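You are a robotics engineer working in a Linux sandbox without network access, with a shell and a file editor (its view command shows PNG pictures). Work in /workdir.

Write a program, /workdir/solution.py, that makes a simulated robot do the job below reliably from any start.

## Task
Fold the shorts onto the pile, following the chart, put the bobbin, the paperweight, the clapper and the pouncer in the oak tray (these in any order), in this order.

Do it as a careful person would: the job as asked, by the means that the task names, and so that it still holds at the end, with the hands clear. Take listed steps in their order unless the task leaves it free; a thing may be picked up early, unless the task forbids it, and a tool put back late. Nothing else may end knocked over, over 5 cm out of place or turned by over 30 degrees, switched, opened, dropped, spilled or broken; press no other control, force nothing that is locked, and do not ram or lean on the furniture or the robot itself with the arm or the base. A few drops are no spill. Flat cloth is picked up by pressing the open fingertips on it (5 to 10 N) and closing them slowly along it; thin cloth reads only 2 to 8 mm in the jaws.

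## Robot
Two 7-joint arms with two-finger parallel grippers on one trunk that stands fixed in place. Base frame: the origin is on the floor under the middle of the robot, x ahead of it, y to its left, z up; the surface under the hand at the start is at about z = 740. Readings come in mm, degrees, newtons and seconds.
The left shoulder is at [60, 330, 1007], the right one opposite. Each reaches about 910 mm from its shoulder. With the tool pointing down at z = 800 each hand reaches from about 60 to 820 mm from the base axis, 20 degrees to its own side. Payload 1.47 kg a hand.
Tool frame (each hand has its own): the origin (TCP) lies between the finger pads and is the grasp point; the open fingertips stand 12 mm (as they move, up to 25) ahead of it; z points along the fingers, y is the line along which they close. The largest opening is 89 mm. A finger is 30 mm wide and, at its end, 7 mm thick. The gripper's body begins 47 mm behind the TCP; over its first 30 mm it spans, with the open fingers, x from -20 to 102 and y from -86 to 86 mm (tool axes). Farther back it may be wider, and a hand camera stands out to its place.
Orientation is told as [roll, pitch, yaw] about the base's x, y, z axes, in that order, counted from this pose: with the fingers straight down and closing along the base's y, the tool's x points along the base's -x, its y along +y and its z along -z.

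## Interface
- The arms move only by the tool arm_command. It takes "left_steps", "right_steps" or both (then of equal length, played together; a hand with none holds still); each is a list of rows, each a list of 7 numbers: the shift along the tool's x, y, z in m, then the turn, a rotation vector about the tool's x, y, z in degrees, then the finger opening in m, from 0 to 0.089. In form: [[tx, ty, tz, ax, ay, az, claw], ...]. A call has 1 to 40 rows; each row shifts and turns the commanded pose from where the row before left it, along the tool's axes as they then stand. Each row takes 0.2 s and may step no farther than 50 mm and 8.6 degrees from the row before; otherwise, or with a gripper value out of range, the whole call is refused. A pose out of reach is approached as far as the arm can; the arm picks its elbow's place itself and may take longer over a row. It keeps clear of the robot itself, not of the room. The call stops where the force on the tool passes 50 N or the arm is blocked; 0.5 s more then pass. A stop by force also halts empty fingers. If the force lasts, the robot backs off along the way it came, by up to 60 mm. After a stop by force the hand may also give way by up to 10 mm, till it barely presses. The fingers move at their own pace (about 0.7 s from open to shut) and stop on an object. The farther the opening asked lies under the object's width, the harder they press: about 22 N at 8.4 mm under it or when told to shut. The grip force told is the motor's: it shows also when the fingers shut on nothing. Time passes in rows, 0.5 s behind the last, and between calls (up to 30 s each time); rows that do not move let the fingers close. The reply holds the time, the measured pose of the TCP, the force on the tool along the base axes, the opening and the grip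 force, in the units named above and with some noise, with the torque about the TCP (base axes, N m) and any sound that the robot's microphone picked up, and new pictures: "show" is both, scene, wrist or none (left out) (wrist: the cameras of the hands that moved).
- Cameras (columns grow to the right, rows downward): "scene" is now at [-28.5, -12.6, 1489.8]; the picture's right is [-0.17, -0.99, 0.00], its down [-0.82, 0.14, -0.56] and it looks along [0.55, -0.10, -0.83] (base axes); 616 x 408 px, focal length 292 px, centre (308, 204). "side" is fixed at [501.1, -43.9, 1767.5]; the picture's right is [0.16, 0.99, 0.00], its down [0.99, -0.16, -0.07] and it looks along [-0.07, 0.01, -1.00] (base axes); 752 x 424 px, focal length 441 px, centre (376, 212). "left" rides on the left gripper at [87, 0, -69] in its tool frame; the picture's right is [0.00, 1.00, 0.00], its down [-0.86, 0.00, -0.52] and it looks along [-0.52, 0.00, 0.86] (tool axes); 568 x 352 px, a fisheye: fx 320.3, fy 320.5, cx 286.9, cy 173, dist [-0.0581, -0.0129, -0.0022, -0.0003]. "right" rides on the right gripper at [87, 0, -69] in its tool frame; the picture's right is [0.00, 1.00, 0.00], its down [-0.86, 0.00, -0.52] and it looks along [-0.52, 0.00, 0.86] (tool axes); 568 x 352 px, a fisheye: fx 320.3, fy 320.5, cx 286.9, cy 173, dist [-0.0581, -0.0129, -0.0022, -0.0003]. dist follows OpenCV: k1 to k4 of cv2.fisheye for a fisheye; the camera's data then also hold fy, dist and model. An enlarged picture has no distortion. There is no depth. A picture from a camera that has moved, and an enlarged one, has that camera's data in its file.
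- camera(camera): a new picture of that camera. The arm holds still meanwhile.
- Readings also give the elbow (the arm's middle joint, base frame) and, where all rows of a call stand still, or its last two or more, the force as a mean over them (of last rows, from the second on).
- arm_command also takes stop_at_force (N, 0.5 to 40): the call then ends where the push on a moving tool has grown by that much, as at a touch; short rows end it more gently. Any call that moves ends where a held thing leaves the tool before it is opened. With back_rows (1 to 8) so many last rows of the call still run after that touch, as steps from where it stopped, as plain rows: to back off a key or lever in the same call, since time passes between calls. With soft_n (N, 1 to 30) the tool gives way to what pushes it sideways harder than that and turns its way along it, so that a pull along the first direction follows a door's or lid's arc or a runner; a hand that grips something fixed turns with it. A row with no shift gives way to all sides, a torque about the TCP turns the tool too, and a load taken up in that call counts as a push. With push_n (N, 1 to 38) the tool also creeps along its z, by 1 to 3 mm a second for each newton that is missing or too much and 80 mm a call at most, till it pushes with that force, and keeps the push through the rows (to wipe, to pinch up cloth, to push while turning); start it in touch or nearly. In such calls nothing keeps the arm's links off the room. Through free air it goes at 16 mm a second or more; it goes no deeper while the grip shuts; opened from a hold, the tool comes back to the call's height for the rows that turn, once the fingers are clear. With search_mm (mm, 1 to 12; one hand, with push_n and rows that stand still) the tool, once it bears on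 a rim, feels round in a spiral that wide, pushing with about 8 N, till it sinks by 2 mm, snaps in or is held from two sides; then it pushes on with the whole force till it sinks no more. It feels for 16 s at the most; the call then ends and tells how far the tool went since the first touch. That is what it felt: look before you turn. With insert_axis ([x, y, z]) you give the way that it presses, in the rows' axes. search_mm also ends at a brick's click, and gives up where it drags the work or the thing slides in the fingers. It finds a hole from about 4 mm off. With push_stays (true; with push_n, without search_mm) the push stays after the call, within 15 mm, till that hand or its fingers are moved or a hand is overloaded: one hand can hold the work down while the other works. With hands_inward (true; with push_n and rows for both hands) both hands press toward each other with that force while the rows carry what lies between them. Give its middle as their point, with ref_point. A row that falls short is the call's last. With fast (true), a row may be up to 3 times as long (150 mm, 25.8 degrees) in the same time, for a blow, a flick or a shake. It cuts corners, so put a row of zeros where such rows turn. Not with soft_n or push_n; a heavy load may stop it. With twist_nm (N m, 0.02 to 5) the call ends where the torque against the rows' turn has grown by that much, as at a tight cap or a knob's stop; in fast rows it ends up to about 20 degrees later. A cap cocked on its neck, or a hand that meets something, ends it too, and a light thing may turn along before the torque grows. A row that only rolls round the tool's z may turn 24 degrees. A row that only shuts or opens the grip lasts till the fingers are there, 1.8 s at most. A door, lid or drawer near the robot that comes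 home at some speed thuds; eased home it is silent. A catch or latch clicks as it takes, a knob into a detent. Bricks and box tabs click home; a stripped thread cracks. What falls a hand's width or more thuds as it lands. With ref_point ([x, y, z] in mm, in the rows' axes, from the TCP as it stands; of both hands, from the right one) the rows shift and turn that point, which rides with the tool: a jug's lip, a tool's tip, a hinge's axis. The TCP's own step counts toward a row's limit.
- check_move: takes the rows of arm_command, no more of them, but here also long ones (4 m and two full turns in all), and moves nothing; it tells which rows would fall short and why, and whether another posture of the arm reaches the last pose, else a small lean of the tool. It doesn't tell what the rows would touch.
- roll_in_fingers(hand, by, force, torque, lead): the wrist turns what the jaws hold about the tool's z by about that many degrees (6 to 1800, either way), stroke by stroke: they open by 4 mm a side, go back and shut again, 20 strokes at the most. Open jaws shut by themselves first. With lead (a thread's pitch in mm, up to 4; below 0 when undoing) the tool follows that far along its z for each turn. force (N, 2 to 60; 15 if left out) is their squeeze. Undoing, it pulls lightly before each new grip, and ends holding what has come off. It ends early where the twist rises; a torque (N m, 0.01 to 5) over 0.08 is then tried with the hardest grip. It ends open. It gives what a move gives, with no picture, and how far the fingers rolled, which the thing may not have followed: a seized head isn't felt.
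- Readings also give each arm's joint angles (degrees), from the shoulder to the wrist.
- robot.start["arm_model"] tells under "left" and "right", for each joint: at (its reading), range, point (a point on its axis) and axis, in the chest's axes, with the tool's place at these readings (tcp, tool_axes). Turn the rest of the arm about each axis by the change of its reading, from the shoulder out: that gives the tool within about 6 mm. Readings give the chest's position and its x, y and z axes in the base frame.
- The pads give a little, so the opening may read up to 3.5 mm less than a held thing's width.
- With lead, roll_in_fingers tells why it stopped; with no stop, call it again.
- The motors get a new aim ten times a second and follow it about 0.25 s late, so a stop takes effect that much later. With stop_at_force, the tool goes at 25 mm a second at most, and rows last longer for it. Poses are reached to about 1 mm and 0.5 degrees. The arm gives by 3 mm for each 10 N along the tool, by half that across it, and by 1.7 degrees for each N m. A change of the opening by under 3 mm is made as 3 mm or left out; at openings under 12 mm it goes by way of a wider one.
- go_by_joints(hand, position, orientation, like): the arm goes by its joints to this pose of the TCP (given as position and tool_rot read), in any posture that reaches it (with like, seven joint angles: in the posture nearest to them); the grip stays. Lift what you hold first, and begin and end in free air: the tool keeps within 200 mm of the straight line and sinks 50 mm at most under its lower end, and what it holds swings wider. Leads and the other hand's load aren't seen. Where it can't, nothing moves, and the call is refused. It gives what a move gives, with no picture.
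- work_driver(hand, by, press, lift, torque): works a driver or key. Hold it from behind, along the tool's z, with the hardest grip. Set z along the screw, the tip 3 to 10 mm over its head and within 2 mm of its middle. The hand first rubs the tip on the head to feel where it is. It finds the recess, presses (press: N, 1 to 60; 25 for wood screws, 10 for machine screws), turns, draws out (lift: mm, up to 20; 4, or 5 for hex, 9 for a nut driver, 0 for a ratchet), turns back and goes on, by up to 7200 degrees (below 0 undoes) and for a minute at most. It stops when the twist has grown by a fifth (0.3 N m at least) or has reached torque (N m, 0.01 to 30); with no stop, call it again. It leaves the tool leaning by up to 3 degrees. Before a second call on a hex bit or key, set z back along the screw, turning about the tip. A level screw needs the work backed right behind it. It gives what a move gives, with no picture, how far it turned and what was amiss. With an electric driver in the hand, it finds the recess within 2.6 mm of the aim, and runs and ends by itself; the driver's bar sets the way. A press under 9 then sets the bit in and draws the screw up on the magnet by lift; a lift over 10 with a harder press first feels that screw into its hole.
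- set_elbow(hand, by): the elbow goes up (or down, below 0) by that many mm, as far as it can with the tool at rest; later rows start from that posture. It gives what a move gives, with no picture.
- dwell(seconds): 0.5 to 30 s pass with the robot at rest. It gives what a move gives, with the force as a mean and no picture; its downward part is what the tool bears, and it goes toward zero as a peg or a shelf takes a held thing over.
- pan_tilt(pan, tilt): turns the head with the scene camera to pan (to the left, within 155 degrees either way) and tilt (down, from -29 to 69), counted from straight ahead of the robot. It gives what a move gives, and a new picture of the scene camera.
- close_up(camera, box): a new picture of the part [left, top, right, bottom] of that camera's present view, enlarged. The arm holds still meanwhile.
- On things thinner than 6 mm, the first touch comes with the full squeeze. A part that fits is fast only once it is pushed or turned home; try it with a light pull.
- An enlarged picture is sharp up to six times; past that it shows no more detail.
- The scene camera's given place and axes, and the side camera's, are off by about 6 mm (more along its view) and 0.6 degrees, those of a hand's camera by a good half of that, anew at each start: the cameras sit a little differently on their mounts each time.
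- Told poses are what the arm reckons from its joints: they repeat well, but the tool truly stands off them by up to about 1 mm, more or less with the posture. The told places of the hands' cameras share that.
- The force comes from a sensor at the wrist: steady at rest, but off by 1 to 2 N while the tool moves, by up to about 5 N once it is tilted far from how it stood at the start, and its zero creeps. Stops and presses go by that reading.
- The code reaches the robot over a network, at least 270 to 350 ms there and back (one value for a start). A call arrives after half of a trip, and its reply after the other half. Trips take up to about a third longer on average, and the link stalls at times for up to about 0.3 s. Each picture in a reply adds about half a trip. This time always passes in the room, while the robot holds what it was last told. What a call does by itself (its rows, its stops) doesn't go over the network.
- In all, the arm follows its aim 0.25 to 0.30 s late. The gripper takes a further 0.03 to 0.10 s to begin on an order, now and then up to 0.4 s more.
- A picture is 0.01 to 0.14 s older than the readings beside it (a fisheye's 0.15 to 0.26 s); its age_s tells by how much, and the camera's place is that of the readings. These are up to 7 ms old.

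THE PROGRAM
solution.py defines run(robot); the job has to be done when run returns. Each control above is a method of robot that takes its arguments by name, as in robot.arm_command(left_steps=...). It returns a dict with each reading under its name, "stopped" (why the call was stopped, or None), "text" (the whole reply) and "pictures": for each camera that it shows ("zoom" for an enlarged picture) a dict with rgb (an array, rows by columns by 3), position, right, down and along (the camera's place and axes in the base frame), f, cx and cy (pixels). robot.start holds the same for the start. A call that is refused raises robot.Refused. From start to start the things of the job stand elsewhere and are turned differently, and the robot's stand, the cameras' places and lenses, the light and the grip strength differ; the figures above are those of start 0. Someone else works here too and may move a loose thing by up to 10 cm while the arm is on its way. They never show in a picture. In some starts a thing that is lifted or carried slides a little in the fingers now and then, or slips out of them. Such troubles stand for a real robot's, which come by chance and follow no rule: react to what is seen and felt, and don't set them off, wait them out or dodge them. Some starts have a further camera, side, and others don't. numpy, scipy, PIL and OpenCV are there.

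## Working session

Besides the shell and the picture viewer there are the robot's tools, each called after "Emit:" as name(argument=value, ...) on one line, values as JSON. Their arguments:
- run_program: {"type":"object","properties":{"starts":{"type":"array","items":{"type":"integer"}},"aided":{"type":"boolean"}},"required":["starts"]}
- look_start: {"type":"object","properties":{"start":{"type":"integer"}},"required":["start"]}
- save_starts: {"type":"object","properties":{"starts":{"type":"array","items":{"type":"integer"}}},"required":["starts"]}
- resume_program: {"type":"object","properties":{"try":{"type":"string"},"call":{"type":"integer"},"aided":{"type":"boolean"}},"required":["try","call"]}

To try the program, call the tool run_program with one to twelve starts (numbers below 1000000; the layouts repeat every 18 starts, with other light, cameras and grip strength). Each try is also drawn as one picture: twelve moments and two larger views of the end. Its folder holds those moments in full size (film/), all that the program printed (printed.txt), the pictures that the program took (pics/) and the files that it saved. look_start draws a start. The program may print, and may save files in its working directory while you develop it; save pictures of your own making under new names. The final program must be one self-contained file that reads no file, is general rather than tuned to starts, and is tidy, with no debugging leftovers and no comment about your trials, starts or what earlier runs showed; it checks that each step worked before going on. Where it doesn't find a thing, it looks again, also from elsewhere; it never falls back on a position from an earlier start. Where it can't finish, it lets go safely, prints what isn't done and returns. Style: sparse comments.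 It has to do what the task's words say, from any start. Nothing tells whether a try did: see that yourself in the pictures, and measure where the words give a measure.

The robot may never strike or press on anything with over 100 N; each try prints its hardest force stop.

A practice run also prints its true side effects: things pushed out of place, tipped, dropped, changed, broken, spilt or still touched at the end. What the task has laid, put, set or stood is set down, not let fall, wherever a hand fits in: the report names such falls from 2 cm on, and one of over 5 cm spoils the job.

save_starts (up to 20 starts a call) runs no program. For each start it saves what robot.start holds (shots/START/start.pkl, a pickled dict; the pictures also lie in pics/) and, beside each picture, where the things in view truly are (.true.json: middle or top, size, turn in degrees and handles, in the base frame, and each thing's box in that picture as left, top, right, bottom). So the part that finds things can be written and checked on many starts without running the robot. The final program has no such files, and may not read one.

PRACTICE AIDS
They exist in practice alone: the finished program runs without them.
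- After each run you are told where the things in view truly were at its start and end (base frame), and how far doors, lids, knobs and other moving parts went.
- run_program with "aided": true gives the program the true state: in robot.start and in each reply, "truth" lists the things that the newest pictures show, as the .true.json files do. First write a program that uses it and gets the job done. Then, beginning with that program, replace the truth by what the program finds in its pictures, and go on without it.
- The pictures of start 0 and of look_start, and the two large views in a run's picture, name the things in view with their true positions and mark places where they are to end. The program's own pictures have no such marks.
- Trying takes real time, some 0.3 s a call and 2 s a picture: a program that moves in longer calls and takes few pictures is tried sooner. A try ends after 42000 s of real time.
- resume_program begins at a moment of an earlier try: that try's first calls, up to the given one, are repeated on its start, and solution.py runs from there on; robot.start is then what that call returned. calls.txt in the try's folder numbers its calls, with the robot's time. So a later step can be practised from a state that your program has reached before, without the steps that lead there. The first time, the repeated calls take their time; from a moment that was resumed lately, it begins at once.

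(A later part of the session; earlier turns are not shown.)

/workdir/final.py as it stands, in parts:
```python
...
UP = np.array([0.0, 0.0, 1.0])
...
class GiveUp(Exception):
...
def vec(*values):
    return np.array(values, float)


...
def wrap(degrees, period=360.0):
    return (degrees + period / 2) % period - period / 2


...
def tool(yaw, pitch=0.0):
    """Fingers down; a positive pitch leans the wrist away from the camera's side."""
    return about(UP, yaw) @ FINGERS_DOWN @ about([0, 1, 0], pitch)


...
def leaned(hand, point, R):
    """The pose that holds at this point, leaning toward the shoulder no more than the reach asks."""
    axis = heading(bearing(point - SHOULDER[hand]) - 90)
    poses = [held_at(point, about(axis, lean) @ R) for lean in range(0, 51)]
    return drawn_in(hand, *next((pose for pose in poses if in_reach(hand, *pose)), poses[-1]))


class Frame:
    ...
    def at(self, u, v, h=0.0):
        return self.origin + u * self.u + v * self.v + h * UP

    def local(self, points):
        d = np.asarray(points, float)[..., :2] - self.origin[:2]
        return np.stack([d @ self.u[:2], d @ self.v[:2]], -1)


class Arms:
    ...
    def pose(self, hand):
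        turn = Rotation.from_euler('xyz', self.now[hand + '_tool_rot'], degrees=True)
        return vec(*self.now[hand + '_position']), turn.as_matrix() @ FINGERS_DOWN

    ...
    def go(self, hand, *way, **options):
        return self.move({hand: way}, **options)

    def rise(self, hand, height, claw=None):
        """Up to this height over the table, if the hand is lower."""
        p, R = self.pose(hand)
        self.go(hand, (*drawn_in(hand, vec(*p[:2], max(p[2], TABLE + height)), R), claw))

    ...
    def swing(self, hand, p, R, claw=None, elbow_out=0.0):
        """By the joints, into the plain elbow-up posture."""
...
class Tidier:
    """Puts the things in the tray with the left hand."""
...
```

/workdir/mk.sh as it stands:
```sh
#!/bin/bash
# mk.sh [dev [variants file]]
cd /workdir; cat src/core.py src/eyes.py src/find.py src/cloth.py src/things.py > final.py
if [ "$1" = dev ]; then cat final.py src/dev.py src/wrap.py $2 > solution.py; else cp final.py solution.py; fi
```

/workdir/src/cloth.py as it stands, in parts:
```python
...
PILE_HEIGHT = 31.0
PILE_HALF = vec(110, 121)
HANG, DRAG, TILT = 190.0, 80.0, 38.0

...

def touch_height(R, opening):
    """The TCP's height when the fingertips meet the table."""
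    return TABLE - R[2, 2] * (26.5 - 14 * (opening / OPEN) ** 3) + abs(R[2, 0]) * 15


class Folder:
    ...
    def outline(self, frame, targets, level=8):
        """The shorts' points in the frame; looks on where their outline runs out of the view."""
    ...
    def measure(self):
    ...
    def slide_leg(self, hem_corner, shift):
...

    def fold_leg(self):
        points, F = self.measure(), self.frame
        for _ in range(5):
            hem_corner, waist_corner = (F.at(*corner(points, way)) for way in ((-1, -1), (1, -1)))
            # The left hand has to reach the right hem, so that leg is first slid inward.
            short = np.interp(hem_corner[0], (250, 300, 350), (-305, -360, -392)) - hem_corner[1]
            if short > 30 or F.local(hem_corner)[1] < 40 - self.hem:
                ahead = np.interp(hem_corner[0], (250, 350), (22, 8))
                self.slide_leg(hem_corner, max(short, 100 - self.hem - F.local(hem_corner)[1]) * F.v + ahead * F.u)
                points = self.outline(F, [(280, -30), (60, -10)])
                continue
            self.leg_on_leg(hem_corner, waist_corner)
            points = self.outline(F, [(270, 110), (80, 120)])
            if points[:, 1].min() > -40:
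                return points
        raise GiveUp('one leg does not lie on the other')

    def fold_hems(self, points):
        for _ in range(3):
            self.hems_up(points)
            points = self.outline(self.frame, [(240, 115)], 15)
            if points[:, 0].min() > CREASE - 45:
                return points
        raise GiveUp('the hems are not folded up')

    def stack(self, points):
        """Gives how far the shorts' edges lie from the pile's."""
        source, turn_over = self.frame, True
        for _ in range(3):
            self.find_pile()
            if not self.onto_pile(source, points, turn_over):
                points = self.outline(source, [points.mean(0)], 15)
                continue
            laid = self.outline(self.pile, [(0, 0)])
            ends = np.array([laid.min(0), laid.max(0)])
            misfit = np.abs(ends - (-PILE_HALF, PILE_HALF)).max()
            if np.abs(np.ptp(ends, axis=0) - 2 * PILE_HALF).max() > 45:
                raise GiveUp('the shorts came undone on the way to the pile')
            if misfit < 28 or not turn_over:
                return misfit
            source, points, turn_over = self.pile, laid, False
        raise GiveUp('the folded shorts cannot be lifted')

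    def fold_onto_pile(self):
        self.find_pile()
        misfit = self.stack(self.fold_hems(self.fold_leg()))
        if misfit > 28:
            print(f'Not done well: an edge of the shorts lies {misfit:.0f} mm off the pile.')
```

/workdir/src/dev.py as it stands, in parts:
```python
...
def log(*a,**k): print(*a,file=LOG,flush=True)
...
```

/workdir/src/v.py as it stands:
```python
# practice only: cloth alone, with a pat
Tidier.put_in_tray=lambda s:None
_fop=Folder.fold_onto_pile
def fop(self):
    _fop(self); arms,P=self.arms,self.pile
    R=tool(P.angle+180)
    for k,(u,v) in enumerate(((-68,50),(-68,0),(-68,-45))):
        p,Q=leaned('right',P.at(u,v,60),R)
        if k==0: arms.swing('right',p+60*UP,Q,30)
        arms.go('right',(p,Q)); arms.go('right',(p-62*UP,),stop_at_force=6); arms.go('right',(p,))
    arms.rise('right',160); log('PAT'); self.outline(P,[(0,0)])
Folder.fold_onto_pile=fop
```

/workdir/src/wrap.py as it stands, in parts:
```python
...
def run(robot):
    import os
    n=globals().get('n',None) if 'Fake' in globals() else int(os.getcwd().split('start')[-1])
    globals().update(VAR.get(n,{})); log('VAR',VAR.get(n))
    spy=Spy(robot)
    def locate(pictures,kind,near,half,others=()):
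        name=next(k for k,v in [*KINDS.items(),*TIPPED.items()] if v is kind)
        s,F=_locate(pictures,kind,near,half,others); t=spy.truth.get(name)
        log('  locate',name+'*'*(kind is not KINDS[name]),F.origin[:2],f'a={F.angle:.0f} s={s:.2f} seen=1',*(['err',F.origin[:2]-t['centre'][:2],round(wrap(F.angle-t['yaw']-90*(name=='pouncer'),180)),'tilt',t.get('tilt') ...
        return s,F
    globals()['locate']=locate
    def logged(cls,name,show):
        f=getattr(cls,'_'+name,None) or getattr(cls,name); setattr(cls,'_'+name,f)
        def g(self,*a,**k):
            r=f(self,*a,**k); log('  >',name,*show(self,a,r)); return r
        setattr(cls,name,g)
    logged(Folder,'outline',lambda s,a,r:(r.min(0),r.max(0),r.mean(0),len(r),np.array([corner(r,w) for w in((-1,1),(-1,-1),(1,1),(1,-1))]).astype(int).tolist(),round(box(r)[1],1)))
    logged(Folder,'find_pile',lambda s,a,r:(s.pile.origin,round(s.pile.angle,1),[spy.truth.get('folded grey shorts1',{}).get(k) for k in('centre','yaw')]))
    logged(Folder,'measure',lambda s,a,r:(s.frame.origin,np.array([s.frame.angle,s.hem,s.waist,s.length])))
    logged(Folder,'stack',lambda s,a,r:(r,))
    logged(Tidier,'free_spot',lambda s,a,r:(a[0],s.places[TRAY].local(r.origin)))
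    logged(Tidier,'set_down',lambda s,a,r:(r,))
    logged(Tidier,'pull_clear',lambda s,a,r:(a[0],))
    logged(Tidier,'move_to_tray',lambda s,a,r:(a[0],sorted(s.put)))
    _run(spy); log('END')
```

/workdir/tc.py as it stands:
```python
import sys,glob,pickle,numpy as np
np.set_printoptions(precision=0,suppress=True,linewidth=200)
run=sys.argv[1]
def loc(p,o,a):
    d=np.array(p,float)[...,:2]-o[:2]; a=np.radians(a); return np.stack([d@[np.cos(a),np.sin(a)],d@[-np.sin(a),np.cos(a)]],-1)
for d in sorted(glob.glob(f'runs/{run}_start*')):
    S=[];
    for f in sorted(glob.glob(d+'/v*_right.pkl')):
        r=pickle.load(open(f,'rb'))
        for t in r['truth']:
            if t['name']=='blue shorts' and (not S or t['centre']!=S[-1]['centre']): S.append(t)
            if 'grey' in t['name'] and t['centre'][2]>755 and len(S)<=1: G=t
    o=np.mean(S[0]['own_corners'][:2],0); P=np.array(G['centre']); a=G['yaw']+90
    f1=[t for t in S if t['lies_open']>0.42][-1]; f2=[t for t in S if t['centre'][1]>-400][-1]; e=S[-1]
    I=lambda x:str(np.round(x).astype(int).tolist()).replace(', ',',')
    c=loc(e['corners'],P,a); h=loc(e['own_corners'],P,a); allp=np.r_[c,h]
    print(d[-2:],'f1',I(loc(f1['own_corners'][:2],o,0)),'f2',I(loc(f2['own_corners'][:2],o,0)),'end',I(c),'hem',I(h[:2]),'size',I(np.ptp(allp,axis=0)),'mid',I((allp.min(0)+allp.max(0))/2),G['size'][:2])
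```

```bash
cd /workdir; sed -n '12,48p' runs/024_start65/log.txt | cut -c1-210; python3 tc.py 024 2>&1 | head -8; for n in 26 56 57 32 40 61 64; do echo $n $(grep "right truth" runs/024_start$n/log.txt | awk '{print $NF}' | uniq | tail -3) $(grep "> stack" runs/024_start$n/log.txt); done; python3 fin.py 024 26 56 57 32 40 61 64
```

```text
#10 right truth [534,-250,743] [[353,-10,748],[353,-490,748],[717,-397,748],[716,-105,752]] [717,-250,742] 759
#11 go_by t=20.3 rt=61 r p=[338,-471,988] r=[0,8,153] F=[0.1,-0.1,-0.1] w=88.8 g=0.1 q=[-26,-39,0,149,0,62,0] ey=-265  
#12 right truth [534,-250,743] [[353,-10,748],[353,-490,748],[717,-397,748],[716,-105,752]] [717,-250,742] 759
  > outline [   1. -229.] [365. 248.] [172.    8.6] 140387 [[1, 248], [2, -229], [364, 155], [365, -138]] 0.2
  > measure [ 350.5 -249.   740. ] [  0.1 238.5 146.5 363. ]
#13 arm_c t=23.3 rt=71 r p=[338,-471,988] r=[0,8,153] F=[0.0,-0.2,-0.1] w=56.0 g=0.0 q=[-26,-39,0,149,0,62,0] ey=-265  
#14 go_by t=25.8 rt=79 r p=[401,-422,893] r=[0,0,90] F=[-0.3,0.0,0.1] w=56.0 g=0.1 q=[-15,-16,0,147,0,49,74] ey=-321  
#15 arm_c t=27.7 rt=95 r p=[401,-422,764] r=[0,0,90] F=[-0.7,0.0,2.5] w=56.0 g=0.4 q=[-15,3,0,153,0,23,75] ey=-349  
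#16 arm_c t=29.0 rt=130 r p=[401,-422,764] r=[0,0,90] F=[-0.4,-0.1,2.4] w=56.0 g=0.6 q=[-15,3,0,153,0,23,75] ey=-349  
#17 arm_c t=31.9 rt=190 r p=[407,-322,883] r=[0,0,90] F=[-0.1,0.1,-0.2] w=56.0 g=0.0 q=[-5,-16,7,149,2,47,89] ey=-320  
#18 arm_c t=33.4 rt=194 r p=[408,-322,884] r=[0,0,90] F=[-0.1,-0.1,-0.1] w=88.8 g=0.1 q=[-5,-16,7,148,2,47,89] ey=-320  
#19 go_by t=36.2 rt=201 r p=[559,-284,973] r=[0,22,-175] F=[-0.1,0.0,-0.1] w=88.8 g=0.0 q=[6,-7,-1,132,0,33,0] ey=-330  
#20 right truth [534,-230,745] [[353,-9,746],[337,-389,742],[702,-398,746],[716,-105,751]] [717,-250,742] 775
#21 go_by t=38.6 rt=209 r p=[382,-264,984] r=[0,12,-168] F=[0.0,0.1,0.2] w=88.8 g=0.1 q=[11,-39,0,151,0,55,0] ey=-358  
#22 right truth [534,-230,745] [[353,-9,746],[337,-389,742],[702,-398,746],[716,-105,751]] [717,-250,742] 775
#23 go_by t=41.3 rt=217 r p=[444,-180,973] r=[0,22,-158] F=[-0.3,0.0,0.3] w=88.8 g=0.0 q=[20,-25,0,148,0,35,0] ey=-358  
#24 right truth [534,-230,745] [[353,-9,746],[337,-389,742],[702,-398,746],[716,-105,751]] [717,-250,742] 775
  > outline [ -14. -162.] [363. 238.] [172.8  25. ] 126511 [[1, 238], [-14, -141], [363, 144], [349, -147]] -2.4
#25 go_by t=46.8 rt=235 r p=[660,-385,865] r=[0,-10,-18] F=[0.0,0.0,0.3] w=88.8 g=0.0 q=[-37,30,37,103,-28,45,-148] ey=-415  
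#26 go_by t=49.5 rt=244 l p=[372,-200,870] r=[0,28,155] F=[-0.4,0.0,-0.4] w=88.8 g=0.1 q=[81,23,-20,113,-23,24,58] ey=173  
#27 arm_c t=51.1 rt=249 l p=[361,-320,830] r=[0,28,155] F=[-0.2,0.2,0.1] w=88.8 g=0.1 q=[79,45,-14,83,-17,33,59] ey=91  
#28 arm_c t=52.8 rt=255 l p=[356,-357,822] r=[0,28,155] F=[-0.1,0.0,-0.2] w=46.1 g=0.1 q=[79,53,-13,70,-15,39,59] ey=71  ['left hand out of reach, approached as far as the arm can: row 2 (row 2: the arm would m
#28 arm_c t=52.8 rt=255 r p=[683,-397,811] r=[0,-10,-18] F=[-0.5,-0.3,-0.6] w=46.1 g=0.0 q=[-27,37,26,98,-27,40,-150] ey=-410  ['left hand out of reach, approached as far as the arm can: row 2 (row 2: the arm w
#29 arm_c t=54.5 rt=260 l p=[356,-358,826] r=[0,28,155] F=[-0.2,0.3,0.0] w=40.0 g=0.0 q=[79,53,-13,69,-15,39,58] ey=71  ['left hand out of reach, approached as far as the arm can: row 4 (row 4: the arm would me
#29 arm_c t=54.5 rt=260 r p=[683,-400,830] r=[0,-10,-18] F=[-0.2,-0.2,-0.1] w=40.0 g=0.0 q=[-28,35,27,97,-25,42,-151] ey=-410  ['left hand out of reach, approached as far as the arm can: row 4 (row 4: the arm w
#30 arm_c t=56.2 rt=266 l p=[371,-347,891] r=[0,28,155] F=[-0.4,0.2,0.2] w=40.0 g=0.1 q=[78,47,-12,69,-15,44,54] ey=89  
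#30 arm_c t=56.2 rt=266 r p=[593,-440,900] r=[0,-10,-18] F=[-0.2,0.2,0.1] w=40.0 g=0.0 q=[-43,14,33,116,-13,42,-164] ey=-387  
#31 go_by t=58.5 rt=274 l p=[479,150,910] r=[0,0,-90] F=[-0.1,-0.1,0.3] w=40.0 g=0.1 q=[26,1,-3,125,0,53,113] ey=307  
#32 arm_c t=60.0 rt=278 r p=[593,-440,900] r=[0,-10,-18] F=[-0.1,-0.1,-0.1] w=88.8 g=0.1 q=[-43,14,33,116,-13,42,-164] ey=-387  
#33 go_by t=64.3 rt=292 r p=[552,-161,972] r=[0,22,-161] F=[-0.2,0.0,0.1] w=88.8 g=0.1 q=[15,-4,3,128,0,33,0] ey=-319  
#34 right truth [534,-230,745] [[353,-9,746],[337,-389,742],[702,-398,746],[716,-105,751]] [717,-250,742] 775
#35 go_by t=66.8 rt=301 r p=[378,-157,975] r=[0,19,-152] F=[0.0,-0.1,-0.1] w=88.8 g=0.0 q=[28,-35,0,153,0,43,0] ey=-391  
#36 right truth [534,-230,745] [[353,-9,746],[337,-389,742],[702,-398,746],[716,-105,751]] [717,-250,742] 775
#37 go_by t=69.8 rt=312 r p=[384,-320,985] r=[0,12,-178] F=[0.0,0.1,0.1] w=88.8 g=0.1 q=[1,-39,0,151,0,56,0] ey=-335  
#38 right truth [534,-230,745] [[353,-9,746],[337,-389,742],[702,-398,746],[716,-105,751]] [717,-250,742] 775
  > outline [ -15. -162.] [364. 237.] [172.8  25.4] 126519 [[2, 237], [-15, -141], [364, 144], [350, -147]] -2.6
#39 go_by t=75.2 rt=330 r p=[661,-385,865] r=[0,-10,-18] F=[0.0,-0.1,0.2] w=88.8 g=0.1 q=[-36,30,36,102,-28,45,-148] ey=-413  
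26 f1 [[0,242],[7,229]] f2 [[283,243],[345,234]] end [[-95,106],[-86,-96],[76,-98],[104,124]] hem [[41,-85],[76,-98]] size [210,222] mid [10,13] [242.0, 219.0]
32 f1 [[2,247],[5,265]] f2 [[313,252],[329,267]] end [[-93,113],[-95,-86],[65,-88],[108,112]] hem [[18,-62],[60,-69]] size [204,201] mid [7,13] [242.0, 219.0]
40 f1 [[1,244],[-1,241]] f2 [[321,249],[362,251]] end [[-82,-91],[85,-67],[94,115],[-106,96]] hem [[55,-59],[85,-67]] size [211,206] mid [-1,12] [242.0, 219.0]
56 f1 [[1,245],[4,223]] f2 [[320,231],[354,237]] end [[-95,98],[-93,-89],[74,-104],[101,114]] hem [[51,-74],[74,-104]] size [199,218] mid [5,5] [242.0, 219.0]
57 f1 [[0,245],[9,237]] f2 [[327,256],[348,253]] end [[-87,-92],[65,-101],[82,128],[-101,96]] hem [[55,-86],[67,-97]] size [208,230] mid [3,14] [242.0, 219.0]
61 f1 [[0,241],[-3,232]] f2 [[299,243],[345,251]] end [[-112,107],[-91,-97],[69,-88],[92,117]] hem [[32,-73],[69,-88]] size [213,214] mid [-5,10] [242.0, 219.0]
64 f1 [[0,244],[4,243]] f2 [[331,255],[356,258]] end [[-100,113],[-95,-78],[67,-98],[107,121]] hem [[37,-77],[67,-98]] size [213,218] mid [6,11] [242.0, 219.0]
65 f1 [[0,241],[-16,-139]] f2 [[0,241],[-16,-139]] end [[-217,268],[148,271],[151,565],[-215,648]] hem [[-215,648],[-217,268]] size [369,380] mid [-33,458] [242.0, 219.0]
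26 799 806 801 > stack 15.0
56 800 812 805 > stack 12.0
57 783 816 809 > stack 12.0
32 781 809 804 > stack 13.0
40 767 781 809 > stack 15.0
61 781 818 807 > stack 15.0
64 777 813 804 > stack 11.0
26 None [-107. -101.] [117. 125.] [224. 226.] 801.0 f2 ['-109.', '-106.'] ['114.', '121.']
56 None [-106. -109.] [108. 115.] [214. 224.] 805.0 f2 ['-104.', '-109.'] ['108.', '116.']
57 None [-108. -107.] [112. 128.] [220. 235.] 809.0 f2 ['-107.', '-109.'] ['111.', '126.']
32 None [-107. -103.] [116. 130.] [223. 233.] 804.0 f2 ['-106.', '-108.'] ['111.', '126.']
40 None [-109. -102.] [109. 115.] [218. 217.] 809.0 f2 ['-112.', '-106.'] ['109.', '115.']
61 None [-119. -102.] [107. 121.] [226. 223.] 807.0 f2 ['-118.', '-106.'] ['105.', '116.']
64 None [-106. -107.] [118. 124.] [224. 231.] 804.0 f2 ['-109.', '-110.'] ['113.', '122.']
```

View /workdir/view/s.png

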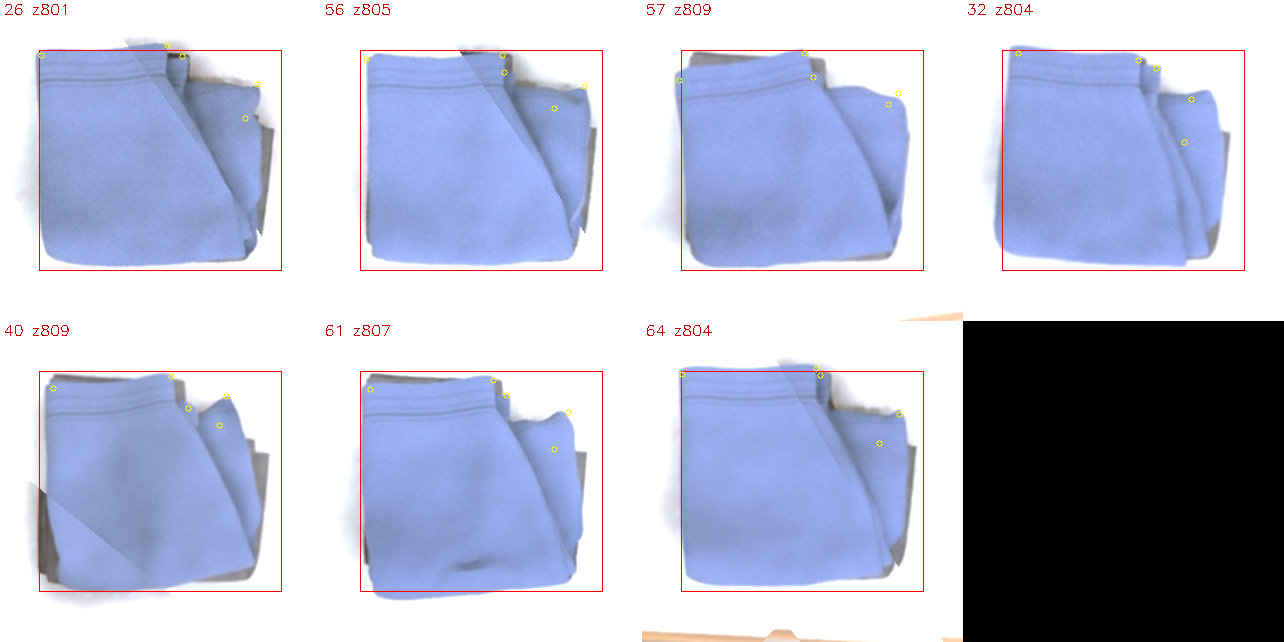

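```bash
cd /workdir && grep "^#28 .* l " runs/024_start65/log.txt | cut -c130-700; for d in runs/015_start* runs/023_start* runs/024_start*; do python3 - $d <<'EOF'
import sys,re
L=open(sys.argv[1]+'/log.txt').read().split('\n')
T=None
for i,l in enumerate(L):
    if ' right truth' in l: T=l.split()[4]
    if ' arm_c' in l and ' l p=' in l and 'w=46' in l or 'w=45.' in l and ' l p=' in l:
        c=eval(T)[1]; print(sys.argv[1][5:],c[:2],re.search(r'p=\S+ r=\S+',l).group(),re.search(r'q=\S+ ey=\S+',l).group(),'OUT' if 'reach' in l else ''); break
EOF
done | sort -k2,2
```

```text
and out of reach, approached as far as the arm can: row 2 (row 2: the arm would meet the other arm; short by 32.0 mm and 0.0 degrees)']
015_start23 [257, -304] p=[272,-308,766] r=[0,0,155] q=[69,53,3,69,-3,56,48] ey=78 
023_start59 [261, -303] p=[276,-299,767] r=[0,0,155] q=[68,52,4,72,-4,55,48] ey=84 
015_start21 [264, -306] p=[278,-304,766] r=[0,0,155] q=[68,53,3,70,-3,56,48] ey=80 
023_start31 [264, -289] p=[282,-283,766] r=[0,0,155] q=[66,49,4,78,-4,52,47] ey=93 
015_start28 [267, -308] p=[284,-306,766] r=[0,0,155] q=[68,54,3,68,-3,56,47] ey=79 
023_start55 [267, -309] p=[284,-307,766] r=[0,0,156] q=[68,54,4,68,-3,56,48] ey=79 
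023_start57 [268, -307] p=[285,-304,766] r=[0,0,155] q=[68,53,3,70,-3,56,47] ey=81 
024_start64 [268, -314] p=[284,-308,766] r=[0,0,155] q=[68,54,4,67,-3,57,47] ey=78 
015_start19 [269, -307] p=[285,-304,766] r=[0,0,155] q=[68,54,3,69,-3,56,47] ey=80 
024_start57 [270, -311] p=[287,-308,766] r=[0,0,155] q=[68,55,3,67,-3,57,47] ey=77 
023_start54 [293, -342] p=[309,-348,767] r=[0,6,155] q=[71,64,-1,50,-4,60,47] ey=58 
023_start30 [295, -283] p=[311,-284,766] r=[0,0,155] q=[66,51,2,74,-2,54,44] ey=90 
015_start18 [298, -327] p=[317,-326,766] r=[0,0,155] q=[67,63,1,51,-1,64,43] ey=65 
023_start34 [304, -358] p=[320,-355,767] r=[0,10,155] q=[71,64,0,52,-9,56,50] ey=59 
015_start24 [307, -236] p=[322,-238,766] r=[0,0,155] q=[61,44,4,86,-4,49,43] ey=115 
015_start33 [309, -363] p=[328,-362,769] r=[0,13,155] q=[71,64,0,52,-10,54,51] ey=58 
024_start65 [337, -389] p=[356,-357,822] r=[0,28,155] q=[79,53,-13,70,-15,39,59] ey=71 OUT
023_start26 [344, -377] p=[361,-377,770] r=[0,23,155] q=[74,66,-7,52,-13,46,54] ey=53 
024_start26 [345, -379] p=[362,-378,770] r=[0,24,155] q=[74,66,-8,53,-14,45,56] ey=53 
023_start32 [346, -393] p=[363,-388,770] r=[0,29,155] q=[78,67,-13,54,-14,40,59] ey=49 
015_start29 [350, -389] p=[367,-383,770] r=[0,27,155] q=[76,67,-12,53,-13,42,57] ey=50 
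024_start32 [353, -389] p=[371,-382,770] r=[0,28,155] q=[77,66,-13,55,-13,40,57] ey=51 
015_start20 [389, -389] p=[404,-387,770] r=[0,30,155] q=[74,71,-14,48,-13,41,56] ey=50 
023_start35 [390, -392] p=[405,-393,770] r=[0,30,155] q=[74,74,-13,41,-12,44,55] ey=49 
024_start56 [392, -393] p=[406,-394,770] r=[0,30,154] q=[73,75,-13,39,-11,45,54] ey=49 
015_start22 [393, -374] p=[409,-373,770] r=[0,30,155] q=[74,67,-14,55,-13,37,56] ey=54 
024_start40 [393, -375] p=[410,-375,770] r=[0,30,155] q=[74,68,-14,53,-13,38,55] ey=53 
015_start27 [394, -376] p=[409,-374,770] r=[0,30,155] q=[74,67,-13,54,-13,38,55] ey=54 
023_start56 [394, -376] p=[409,-376,770] r=[0,30,155] q=[74,68,-13,53,-13,38,55] ey=53 
015_start25 [395, -380] p=[412,-376,769] r=[0,30,155] q=[74,68,-14,52,-13,38,55] ey=53 
023_start40 [396, -386] p=[414,-382,769] r=[0,30,155] q=[73,71,-12,47,-13,41,55] ey=52 
024_start61 [396, -386] p=[413,-381,771] r=[0,30,155] q=[74,70,-14,48,-12,40,55] ey=51 
```

```bash
cd /workdir && awk '/> stack/{c=1} c' runs/024_start40/log.txt | cut -c1-150 | head -12; python3 - <<'EOF'
s=open('src/cloth.py').read()
def rep(a,b):
    global s
    assert s.count(a)==1,a
    s=s.replace(a,b)
rep('''        points, F = self.measure(), self.frame
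        for _ in range(5):''','''        points, F, spare = self.measure(), self.frame, 0
        for _ in range(7):''')
rep('''(-305, -360, -392)) - hem_corner[1]
            if short > 30 or F.local(hem_corner)[1] < 40 - self.hem:
                ahead = np.interp(hem_corner[0], (250, 350), (22, 8))
                self.slide_leg(hem_corner, max(short, 100 - self.hem - F.local(hem_corner)[1]) * F.v + ahead * F.u)''',
'''(-305, -350, -372)) + spare - hem_corner[1]
            if short > 14 or F.local(hem_corner)[1] < 40 - self.hem:
                inward = max(short, 30, 100 - self.hem - F.local(hem_corner)[1])
                self.slide_leg(hem_corner, inward * F.v + np.interp(hem_corner[0], (250, 350), (22, 12)) * F.u)''')
rep('''            if points[:, 1].min() > -40:
                return points
''','''            if points[:, 1].min() > -40:
                return points
            spare = min(spare + 35, 70)
''')
rep('''    def fold_leg(self):''','''    def pat(self, spots, force, stroke=0.0):
        """Presses lightly on these spots of the laid shorts and strokes each to the right."""
        arms, P = self.arms, self.pile
        poses = [leaned('right', P.at(u, v, 60), tool(P.angle + 180)) for u, v in spots]
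        arms.swing('right', poses[0][0] + 60 * UP, poses[0][1], 24)
        for p, R in poses:
            arms.go('right', (p, R))
            arms.go('right', (p - 72 * UP,), stop_at_force=force)
            q = arms.pose('right')[0] - stroke * P.v
            arms.go('right', (q,), (q + 8 * UP,), (vec(*q[:2], p[2]),), step=15)
        arms.rise('right', 160)

    def smooth(self, laid):
        """Flattens the hump left by the grip and draws out the hems, which gather while hanging."""
        self.pat([(laid[:, 0].min() + 42, laid[:, 1].max() - v) for v in (70, 120, 165)], 6)
        missing = 2 * PILE_HALF[1] - np.ptp(laid[:, 1])
        if missing > 10:
            edge = laid[np.abs(laid[:, 0] - HEM_U) < 12, 1].min()
            self.pat([(HEM_U, edge + HEM_IN)], HEM_N, min(missing, 22))
        return self.outline(self.pile, [(0, 0)], PILE_HEIGHT / 4)

    def fold_leg(self):''')
rep("self.outline(self.pile, [(0, 0)], PILE_HEIGHT / 4)","self.outline(self.pile, [(0, 0)])")
rep('''            ends = np.array([laid.min(0), laid.max(0)])
            misfit = np.abs(ends - (-PILE_HALF, PILE_HALF)).max()
            if np.abs(np.ptp(ends, axis=0) - 2 * PILE_HALF).max() > 45:
                raise GiveUp('the shorts came undone on the way to the pile')
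            if misfit < 28 or not turn_over:
                return misfit
''','''            if np.abs(np.ptp(laid, axis=0) - 2 * PILE_HALF).max() > 45:
                raise GiveUp('the shorts came undone on the way to the pile')
            if misfit(laid) < 28 or not turn_over:
                return laid
''')
rep('''        """Gives how far the shorts' edges lie from the pile's."""
''','''        """Gives the shorts' points on the pile."""
''')
rep('''        misfit = self.stack(self.fold_hems(self.fold_leg()))
        if misfit > 28:
            print(f'Not done well: an edge of the shorts lies {misfit:.0f} mm off the pile.')''','''        laid = self.smooth(self.stack(self.fold_hems(self.fold_leg())))
        if misfit(laid) > 25:
            print(f'Not done well: an edge of the shorts lies {misfit(laid):.0f} mm off that of the pile.')''')
rep('''def touch_height(R''','''def misfit(points):
    """How far the edges of an outline in the pile's frame lie from the pile's."""
    return np.abs(np.array([points.min(0), points.max(0)]) - (-PILE_HALF, PILE_HALF)).max()


def touch_height(R''')
rep("HANG, DRAG, TILT =","HEM_U, HEM_IN, HEM_N = 30, 24, 2\nHANG, DRAG, TILT =")
open('src/cloth.py','w').write(s)
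w=open('src/wrap.py').read().replace("logged(Folder,'stack',lambda s,a,r:(r,))","logged(Folder,'stack',lambda s,a,r:(misfit(r),np.ptp(r,axis=0)))\n    logged(Folder,'smooth',lambda s,a,r:(misfit(r),np.ptp(r,axis=0)))")
open('src/wrap.py','w').write(w)
open('src/v.py','w').write('''# practice only: cloth alone
Tidier.put_in_tray=lambda s:None
VAR={65:{},26:dict(HEM_N=4),40:{},56:dict(HEM_N=4),32:{},61:dict(HEM_N=4),52:{},69:dict(HEM_N=4)}
''')
EOF
./mk.sh dev src/empty.py; python3 tf.py 0 4 11 2>&1 | tail -5; ./mk.sh dev src/v.py
```

```text
  > stack 15.0
#66 arm_c t=149.5 rt=1787 r p=[645,-634,1003] r=[0,22,152] F=[1.4,-0.3,0.1] w=30.0 g=0.1 q=[-26,20,0,92,0,45,0] ey=-398  
#67 go_by t=151.2 rt=1791 r p=[677,-588,914] r=[0,0,149] F=[0.0,0.1,-0.6] w=30.0 g=0.0 q=[-22,44,0,61,0,74,8] ey=-422  
#68 arm_c t=152.5 rt=1794 r p=[676,-589,853] r=[0,0,148] F=[-0.1,0.4,-0.1] w=30.0 g=0.0 q=[-22,46,0,67,0,65,8] ey=-425  
#69 arm_c t=155.8 rt=1841 r p=[678,-589,807] r=[0,0,148] F=[-0.1,0.1,2.4] w=30.0 g=0.3 q=[-22,49,0,69,0,60,8] ey=-428 stopped in row 2 (right hand): t
#70 arm_c t=157.1 rt=1879 r p=[676,-589,850] r=[0,0,148] F=[-0.1,-0.1,-0.2] w=30.0 g=0.0 q=[-22,46,-1,68,0,65,8] ey=-424  
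#71 arm_c t=158.3 rt=1883 r p=[651,-631,854] r=[0,0,148] F=[0.0,0.3,0.2] w=30.0 g=0.0 q=[-26,45,-1,70,1,64,3] ey=-439  
#72 arm_c t=161.6 rt=1961 r p=[651,-632,807] r=[0,0,148] F=[0.2,-0.3,3.2] w=29.6 g=0.1 q=[-26,48,-1,72,1,59,3] ey=-443 stopped in row 2 (right hand): 
#73 arm_c t=162.9 rt=2000 r p=[648,-632,851] r=[0,0,148] F=[-0.1,0.2,-0.3] w=30.0 g=0.0 q=[-26,44,-1,71,1,64,3] ey=-438  
#74 arm_c t=164.8 rt=2005 r p=[628,-668,854] r=[0,0,149] F=[0.0,0.4,-0.1] w=30.0 g=0.1 q=[-29,44,-2,71,1,64,0] ey=-450  
#75 arm_c t=167.9 rt=2048 r p=[628,-670,811] r=[0,0,149] F=[-0.1,0.4,1.5] w=30.0 g=0.1 q=[-29,47,-2,73,2,59,0] ey=-455 stopped in row 2 (right hand): 
#76 arm_c t=169.9 rt=2081 r p=[625,-671,851] r=[0,0,149] F=[-0.3,0.4,-0.1] w=30.0 g=0.1 q=[-29,44,-2,72,2,63,0] ey=-451  
0 [ 303. -200.] t 346 calls 160 gap 149 39 y 371 28 J7 157 [] 
4 [ 403. -250.] t 348 calls 161 gap 149 39 y 353 84 J7 152 [] 
11 [ 353. -250.] t 346 calls 160 gap 149 39 y 359 92 J7 157 [] 
```

Emit:
run_program(starts=[65,26,40,56,32,61,52,69], aided=true)

```text
start 65: the program ran to its end; ended at 194 s after 90 calls; force stops 0; side effects: none; picture: runs/025_start65/film.png
truly, at the start (base frame, mm): blue shorts middle [534.0, -250.0, 743.0], its own corners (two of the hem, then the upper outer ends) [[353.0, -10.0, 748.0], [353.0, -490.0, 748.0], [717.0, -397.0, 748.0], [716.0, -105.0, 752.0]], the middle of its top edge [717.0, -250.0, 742.0], 100% lying open; bobbin middle [508.0, 251.0, 760.0], turned 10.0 degrees; hem tray top [650.0, 84.0, 744.0], turned -105.0 degrees; paperweight middle [501.0, 153.0, 758.0], turned 173.0 degrees; clapper middle [395.0, 170.0, 756.0], turned 23.0 degrees; pouncer middle [391.0, 16.0, 753.0], turned -95.0 degrees; oak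 tray middle [650.0, 84.0, 752.0], turned -105.0 degrees; folding chart middle [881.0, -237.0, 873.0], turned -88.0 degrees
truly, at the end (base frame, mm): blue shorts middle [538.0, -649.0, 781.0], its own corners (two of the hem, then the upper outer ends) [[586.0, -755.0, 772.0], [604.0, -774.0, 760.0], [638.0, -690.0, 772.0], [657.0, -680.0, 783.0]], the middle of its top edge [649.0, -547.0, 775.0], 32% lying open; bobbin middle [508.0, 251.0, 760.0], turned 10.0 degrees; hem tray top [650.0, 84.0, 744.0], turned -105.0 degrees; paperweight middle [501.0, 153.0, 758.0], turned 173.0 degrees; clapper middle [395.0, 170.0, 756.0], turned 23.0 degrees; pouncer middle [392.0, 26.0, 753.0], turned -112.0 degrees; oak tray middle [650.0, 84.0, 752.0], turned -105.0 degrees; folded grey shorts middle [545.0, -664.0, 763.0], turned -92.0 degrees; folded grey shorts middle [540.0, -661.0, 747.0], turned -95.0 degrees

start 26: the program ran to its end; ended at 192 s after 92 calls; force stops 0; side effects: none; picture: runs/025_start26/film.png
truly, at the start (base frame, mm): blue shorts middle [534.0, -250.0, 743.0], its own corners (two of the hem, then the upper outer ends) [[353.0, -10.0, 748.0], [353.0, -490.0, 748.0], [717.0, -397.0, 748.0], [716.0, -105.0, 752.0]], the middle of its top edge [717.0, -250.0, 742.0], 100% lying open; bobbin middle [368.0, 228.0, 760.0], turned -150.0 degrees; hem tray top [629.0, 81.0, 744.0], turned -102.0 degrees; paperweight middle [459.0, 57.0, 758.0], turned -20.0 degrees; clapper middle [413.0, 150.0, 756.0], turned 168.0 degrees; pouncer middle [472.0, 281.0, 753.0], turned 14.0 degrees; oak tray middle [629.0, 81.0, 752.0], turned -102.0 degrees
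truly, at the end (base frame, mm): blue shorts middle [559.0, -610.0, 781.0], its own corners (two of the hem, then the upper outer ends) [[613.0, -721.0, 772.0], [635.0, -726.0, 766.0], [662.0, -644.0, 772.0], [674.0, -645.0, 784.0]], the middle of its top edge [667.0, -504.0, 781.0], 31% lying open; bobbin middle [368.0, 228.0, 760.0], turned -150.0 degrees; hem tray top [629.0, 81.0, 744.0], turned -102.0 degrees; paperweight middle [459.0, 57.0, 758.0], turned -20.0 degrees; clapper middle [413.0, 150.0, 756.0], turned 168.0 degrees; pouncer middle [472.0, 281.0, 753.0], turned 14.0 degrees; oak tray middle [629.0, 81.0, 752.0], turned -102.0 degrees; folded grey shorts middle [569.0, -623.0, 763.0], turned -88.0 degrees; folded grey shorts middle [565.0, -623.0, 747.0], turned -91.0 degrees

start 40: the program ran to its end; ended at 198 s after 93 calls; force stops 0; side effects: none; picture: runs/025_start40/film.png
truly, at the start (base frame, mm): blue shorts middle [584.0, -250.0, 743.0], its own corners (two of the hem, then the upper outer ends) [[403.0, -10.0, 748.0], [403.0, -490.0, 748.0], [767.0, -397.0, 748.0], [766.0, -105.0, 752.0]], the middle of its top edge [767.0, -250.0, 742.0], 100% lying open; bobbin middle [463.0, 47.0, 760.0], turned -86.0 degrees; hem tray top [742.0, 126.0, 744.0], turned -79.0 degrees; paperweight middle [511.0, 117.0, 758.0], turned 116.0 degrees; clapper middle [550.0, 228.0, 756.0], turned -106.0 degrees; pouncer middle [555.0, 22.0, 753.0], turned -65.0 degrees
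truly, at the end (base frame, mm): blue shorts middle [702.0, -642.0, 781.0], its own corners (two of the hem, then the upper outer ends) [[704.0, -740.0, 772.0], [712.0, -782.0, 776.0], [764.0, -724.0, 772.0], [789.0, -718.0, 789.0]], the middle of its top edge [839.0, -612.0, 772.0], 31% lying open; bobbin middle [463.0, 47.0, 760.0], turned -86.0 degrees; hem tray top [742.0, 126.0, 744.0], turned -79.0 degrees; paperweight middle [511.0, 117.0, 758.0], turned 116.0 degrees; clapper middle [550.0, 228.0, 756.0], turned -106.0 degrees; pouncer middle [555.0, 22.0, 753.0], turned -65.0 degrees; oak tray middle [742.0, 126.0, 752.0], turned -79.0 degrees

start 56: the program ran to its end; ended at 186 s after 90 calls; force stops 0; side effects: none; picture: runs/025_start56/film.png
truly, at the start (base frame, mm): blue shorts middle [584.0, -250.0, 743.0], its own corners (two of the hem, then the upper outer ends) [[403.0, -10.0, 748.0], [403.0, -490.0, 748.0], [767.0, -397.0, 748.0], [766.0, -105.0, 752.0]], the middle of its top edge [767.0, -250.0, 742.0], 100% lying open; bobbin middle [426.0, 171.0, 760.0], turned 2.0 degrees; hem tray top [678.0, 69.0, 744.0], turned -83.0 degrees; paperweight middle [584.0, 249.0, 758.0], turned 89.0 degrees; clapper middle [453.0, 265.0, 756.0], turned 145.0 degrees; pouncer middle [501.0, 56.0, 753.0], turned 24.0 degrees; oak tray middle [678.0, 69.0, 752.0], turned -83.0 degrees
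truly, at the end (base frame, mm): blue shorts middle [574.0, -652.0, 782.0], its own corners (two of the hem, then the upper outer ends) [[637.0, -766.0, 772.0], [653.0, -759.0, 775.0], [673.0, -680.0, 772.0], [690.0, -683.0, 783.0]], the middle of its top edge [677.0, -548.0, 777.0], 31% lying open; bobbin middle [426.0, 171.0, 760.0], turned 2.0 degrees; hem tray top [678.0, 69.0, 744.0], turned -83.0 degrees; paperweight middle [584.0, 249.0, 758.0], turned 89.0 degrees; clapper middle [453.0, 265.0, 756.0], turned 145.0 degrees; pouncer middle [501.0, 56.0, 753.0], turned 24.0 degrees; oak tray middle [678.0, 69.0, 752.0], turned -83.0 degrees

start 32: the program ran to its end; ended at 177 s after 83 calls; force stops 0; side effects: none; picture: runs/025_start32/film.png
truly, at the start (base frame, mm): blue shorts middle [534.0, -250.0, 743.0], its own corners (two of the hem, then the upper outer ends) [[353.0, -10.0, 748.0], [353.0, -490.0, 748.0], [717.0, -398.0, 748.0], [716.0, -105.0, 752.0]], the middle of its top edge [717.0, -250.0, 742.0], 100% lying open; bobbin middle [480.0, 61.0, 760.0], turned -96.0 degrees; hem tray top [725.0, 102.0, 744.0], turned -107.0 degrees; paperweight middle [358.0, 253.0, 758.0], turned 132.0 degrees; clapper middle [459.0, 148.0, 756.0], turned -2.0 degrees; pouncer middle [582.0, 20.0, 753.0], turned -110.0 degrees; oak tray middle [725.0, 102.0, 752.0], turned -107.0 degrees
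truly, at the end (base frame, mm): blue shorts middle [609.0, -635.0, 780.0], its own corners (two of the hem, then the upper outer ends) [[675.0, -731.0, 772.0], [697.0, -734.0, 767.0], [724.0, -657.0, 775.0], [729.0, -648.0, 792.0]], the middle of its top edge [705.0, -518.0, 778.0], 32% lying open; bobbin middle [480.0, 61.0, 760.0], turned -96.0 degrees; hem tray top [725.0, 102.0, 744.0], turned -107.0 degrees; paperweight middle [358.0, 253.0, 758.0], turned 132.0 degrees; clapper middle [459.0, 148.0, 756.0], turned -2.0 degrees; pouncer middle [582.0, 20.0, 753.0], turned -110.0 degrees; oak tray middle [725.0, 102.0, 752.0], turned -107.0 degrees

start 61: the program ran to its end; ended at 172 s after 81 calls; force stops 0; side effects: none; picture: runs/025_start61/film.png
truly, at the start (base frame, mm): blue shorts middle [584.0, -250.0, 743.0], its own corners (two of the hem, then the upper outer ends) [[403.0, -10.0, 748.0], [403.0, -490.0, 748.0], [767.0, -398.0, 748.0], [766.0, -105.0, 752.0]], the middle of its top edge [767.0, -250.0, 742.0], 100% lying open; bobbin middle [444.0, 203.0, 760.0], turned -3.0 degrees; hem tray top [727.0, 126.0, 744.0], turned -64.0 degrees; paperweight middle [532.0, 128.0, 758.0], turned -161.0 degrees; clapper middle [434.0, 72.0, 756.0], turned 127.0 degrees; pouncer middle [544.0, 266.0, 753.0], turned 119.0 degrees; oak tray middle [727.0, 126.0, 752.0], turned -64.0 degrees
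truly, at the end (base frame, mm): blue shorts middle [595.0, -639.0, 781.0], its own corners (two of the hem, then the upper outer ends) [[650.0, -754.0, 772.0], [669.0, -765.0, 780.0], [695.0, -676.0, 772.0], [709.0, -663.0, 793.0]], the middle of its top edge [699.0, -545.0, 771.0], 30% lying open; bobbin middle [444.0, 203.0, 760.0], turned -3.0 degrees; hem tray top [729.0, 127.0, 744.0], turned -63.0 degrees; paperweight middle [532.0, 128.0, 758.0], turned -161.0 degrees; clapper middle [434.0, 72.0, 756.0], turned 127.0 degrees; pouncer middle [544.0, 266.0, 753.0], turned 119.0 degrees; oak tray middle [729.0, 127.0, 752.0], turned -63.0 degrees

start 52: the program ran to its end; ended at 187 s after 89 calls; force stops 0; side effects: none; picture: runs/025_start52/film.png
truly, at the start (base frame, mm): blue shorts middle [484.0, -250.0, 743.0], its own corners (two of the hem, then the upper outer ends) [[303.0, -10.0, 748.0], [303.0, -490.0, 748.0], [667.0, -398.0, 748.0], [666.0, -105.0, 752.0]], the middle of its top edge [667.0, -250.0, 742.0], 100% lying open; bobbin middle [352.0, 71.0, 760.0], turned 107.0 degrees; hem tray top [682.0, 92.0, 744.0], turned -114.0 degrees; paperweight middle [392.0, 139.0, 758.0], turned 82.0 degrees; clapper middle [410.0, 277.0, 756.0], turned 69.0 degrees; pouncer middle [498.0, 3.0, 753.0], turned 96.0 degrees; oak tray middle [682.0, 92.0, 752.0], turned -114.0 degrees
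truly, at the end (base frame, mm): blue shorts middle [527.0, -611.0, 781.0], its own corners (two of the hem, then the upper outer ends) [[589.0, -698.0, 776.0], [615.0, -719.0, 780.0], [625.0, -647.0, 772.0], [649.0, -627.0, 789.0]], the middle of its top edge [626.0, -516.0, 772.0], 31% lying open; bobbin middle [352.0, 71.0, 760.0], turned 107.0 degrees; hem tray top [682.0, 92.0, 744.0], turned -114.0 degrees; paperweight middle [392.0, 139.0, 758.0], turned 82.0 degrees; clapper middle [410.0, 277.0, 756.0], turned 69.0 degrees; pouncer middle [499.0, 7.0, 753.0], turned 97.0 degrees; oak tray middle [682.0, 92.0, 752.0], turned -114.0 degrees; folded grey shorts middle [535.0, -631.0, 763.0], turned -88.0 degrees; folded grey shorts middle [531.0, -632.0, 747.0], turned -91.0 degrees; folding chart middle [836.0, -327.0, 873.0], turned -97.0 degrees

start 69: the program ran to its end; ended at 188 s after 100 calls; force stops 0; side effects: none; picture: runs/025_start69/film.png
truly, at the start (base frame, mm): blue shorts middle [484.0, -300.0, 743.0], its own corners (two of the hem, then the upper outer ends) [[303.0, -60.0, 748.0], [303.0, -540.0, 748.0], [667.0, -448.0, 748.0], [666.0, -155.0, 752.0]], the middle of its top edge [667.0, -300.0, 742.0], 100% lying open; bobbin middle [400.0, 245.0, 760.0], turned 10.0 degrees; hem tray top [581.0, 76.0, 744.0], turned -92.0 degrees; paperweight middle [421.0, 136.0, 758.0], turned 8.0 degrees; clapper middle [344.0, 58.0, 756.0], turned 87.0 degrees; pouncer middle [410.0, -30.0, 753.0], turned -77.0 degrees; oak tray middle [581.0, 76.0, 752.0], turned -92.0 degrees; folding chart middle [801.0, -224.0, 873.0], turned -85.0 degrees
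truly, at the end (base frame, mm): blue shorts middle [486.0, -219.0, 751.0], its own corners (two of the hem, then the upper outer ends) [[313.0, -46.0, 743.0], [308.0, -171.0, 742.0], [573.0, -418.0, 750.0], [669.0, -162.0, 751.0]], the middle of its top edge [649.0, -305.0, 742.0], 62% lying open; bobbin middle [400.0, 245.0, 760.0], turned 10.0 degrees; hem tray top [581.0, 76.0, 744.0], turned -92.0 degrees; paperweight middle [421.0, 136.0, 758.0], turned 8.0 degrees; clapper middle [344.0, 58.0, 756.0], turned 87.0 degrees; pouncer middle [410.0, -30.0, 753.0], turned -77.0 degrees; oak tray middle [581.0, 76.0, 752.0], turned -92.0 degrees; folding chart middle [801.0, -224.0, 873.0], turned -85.0 degrees
Stopped, because one leg does not lie on the other. Not done: folding the shorts onto the pile, putting the clapper in the tray, putting the pouncer in the tray, putting the paperweight in the tray, putting the bobbin in the tray.
```

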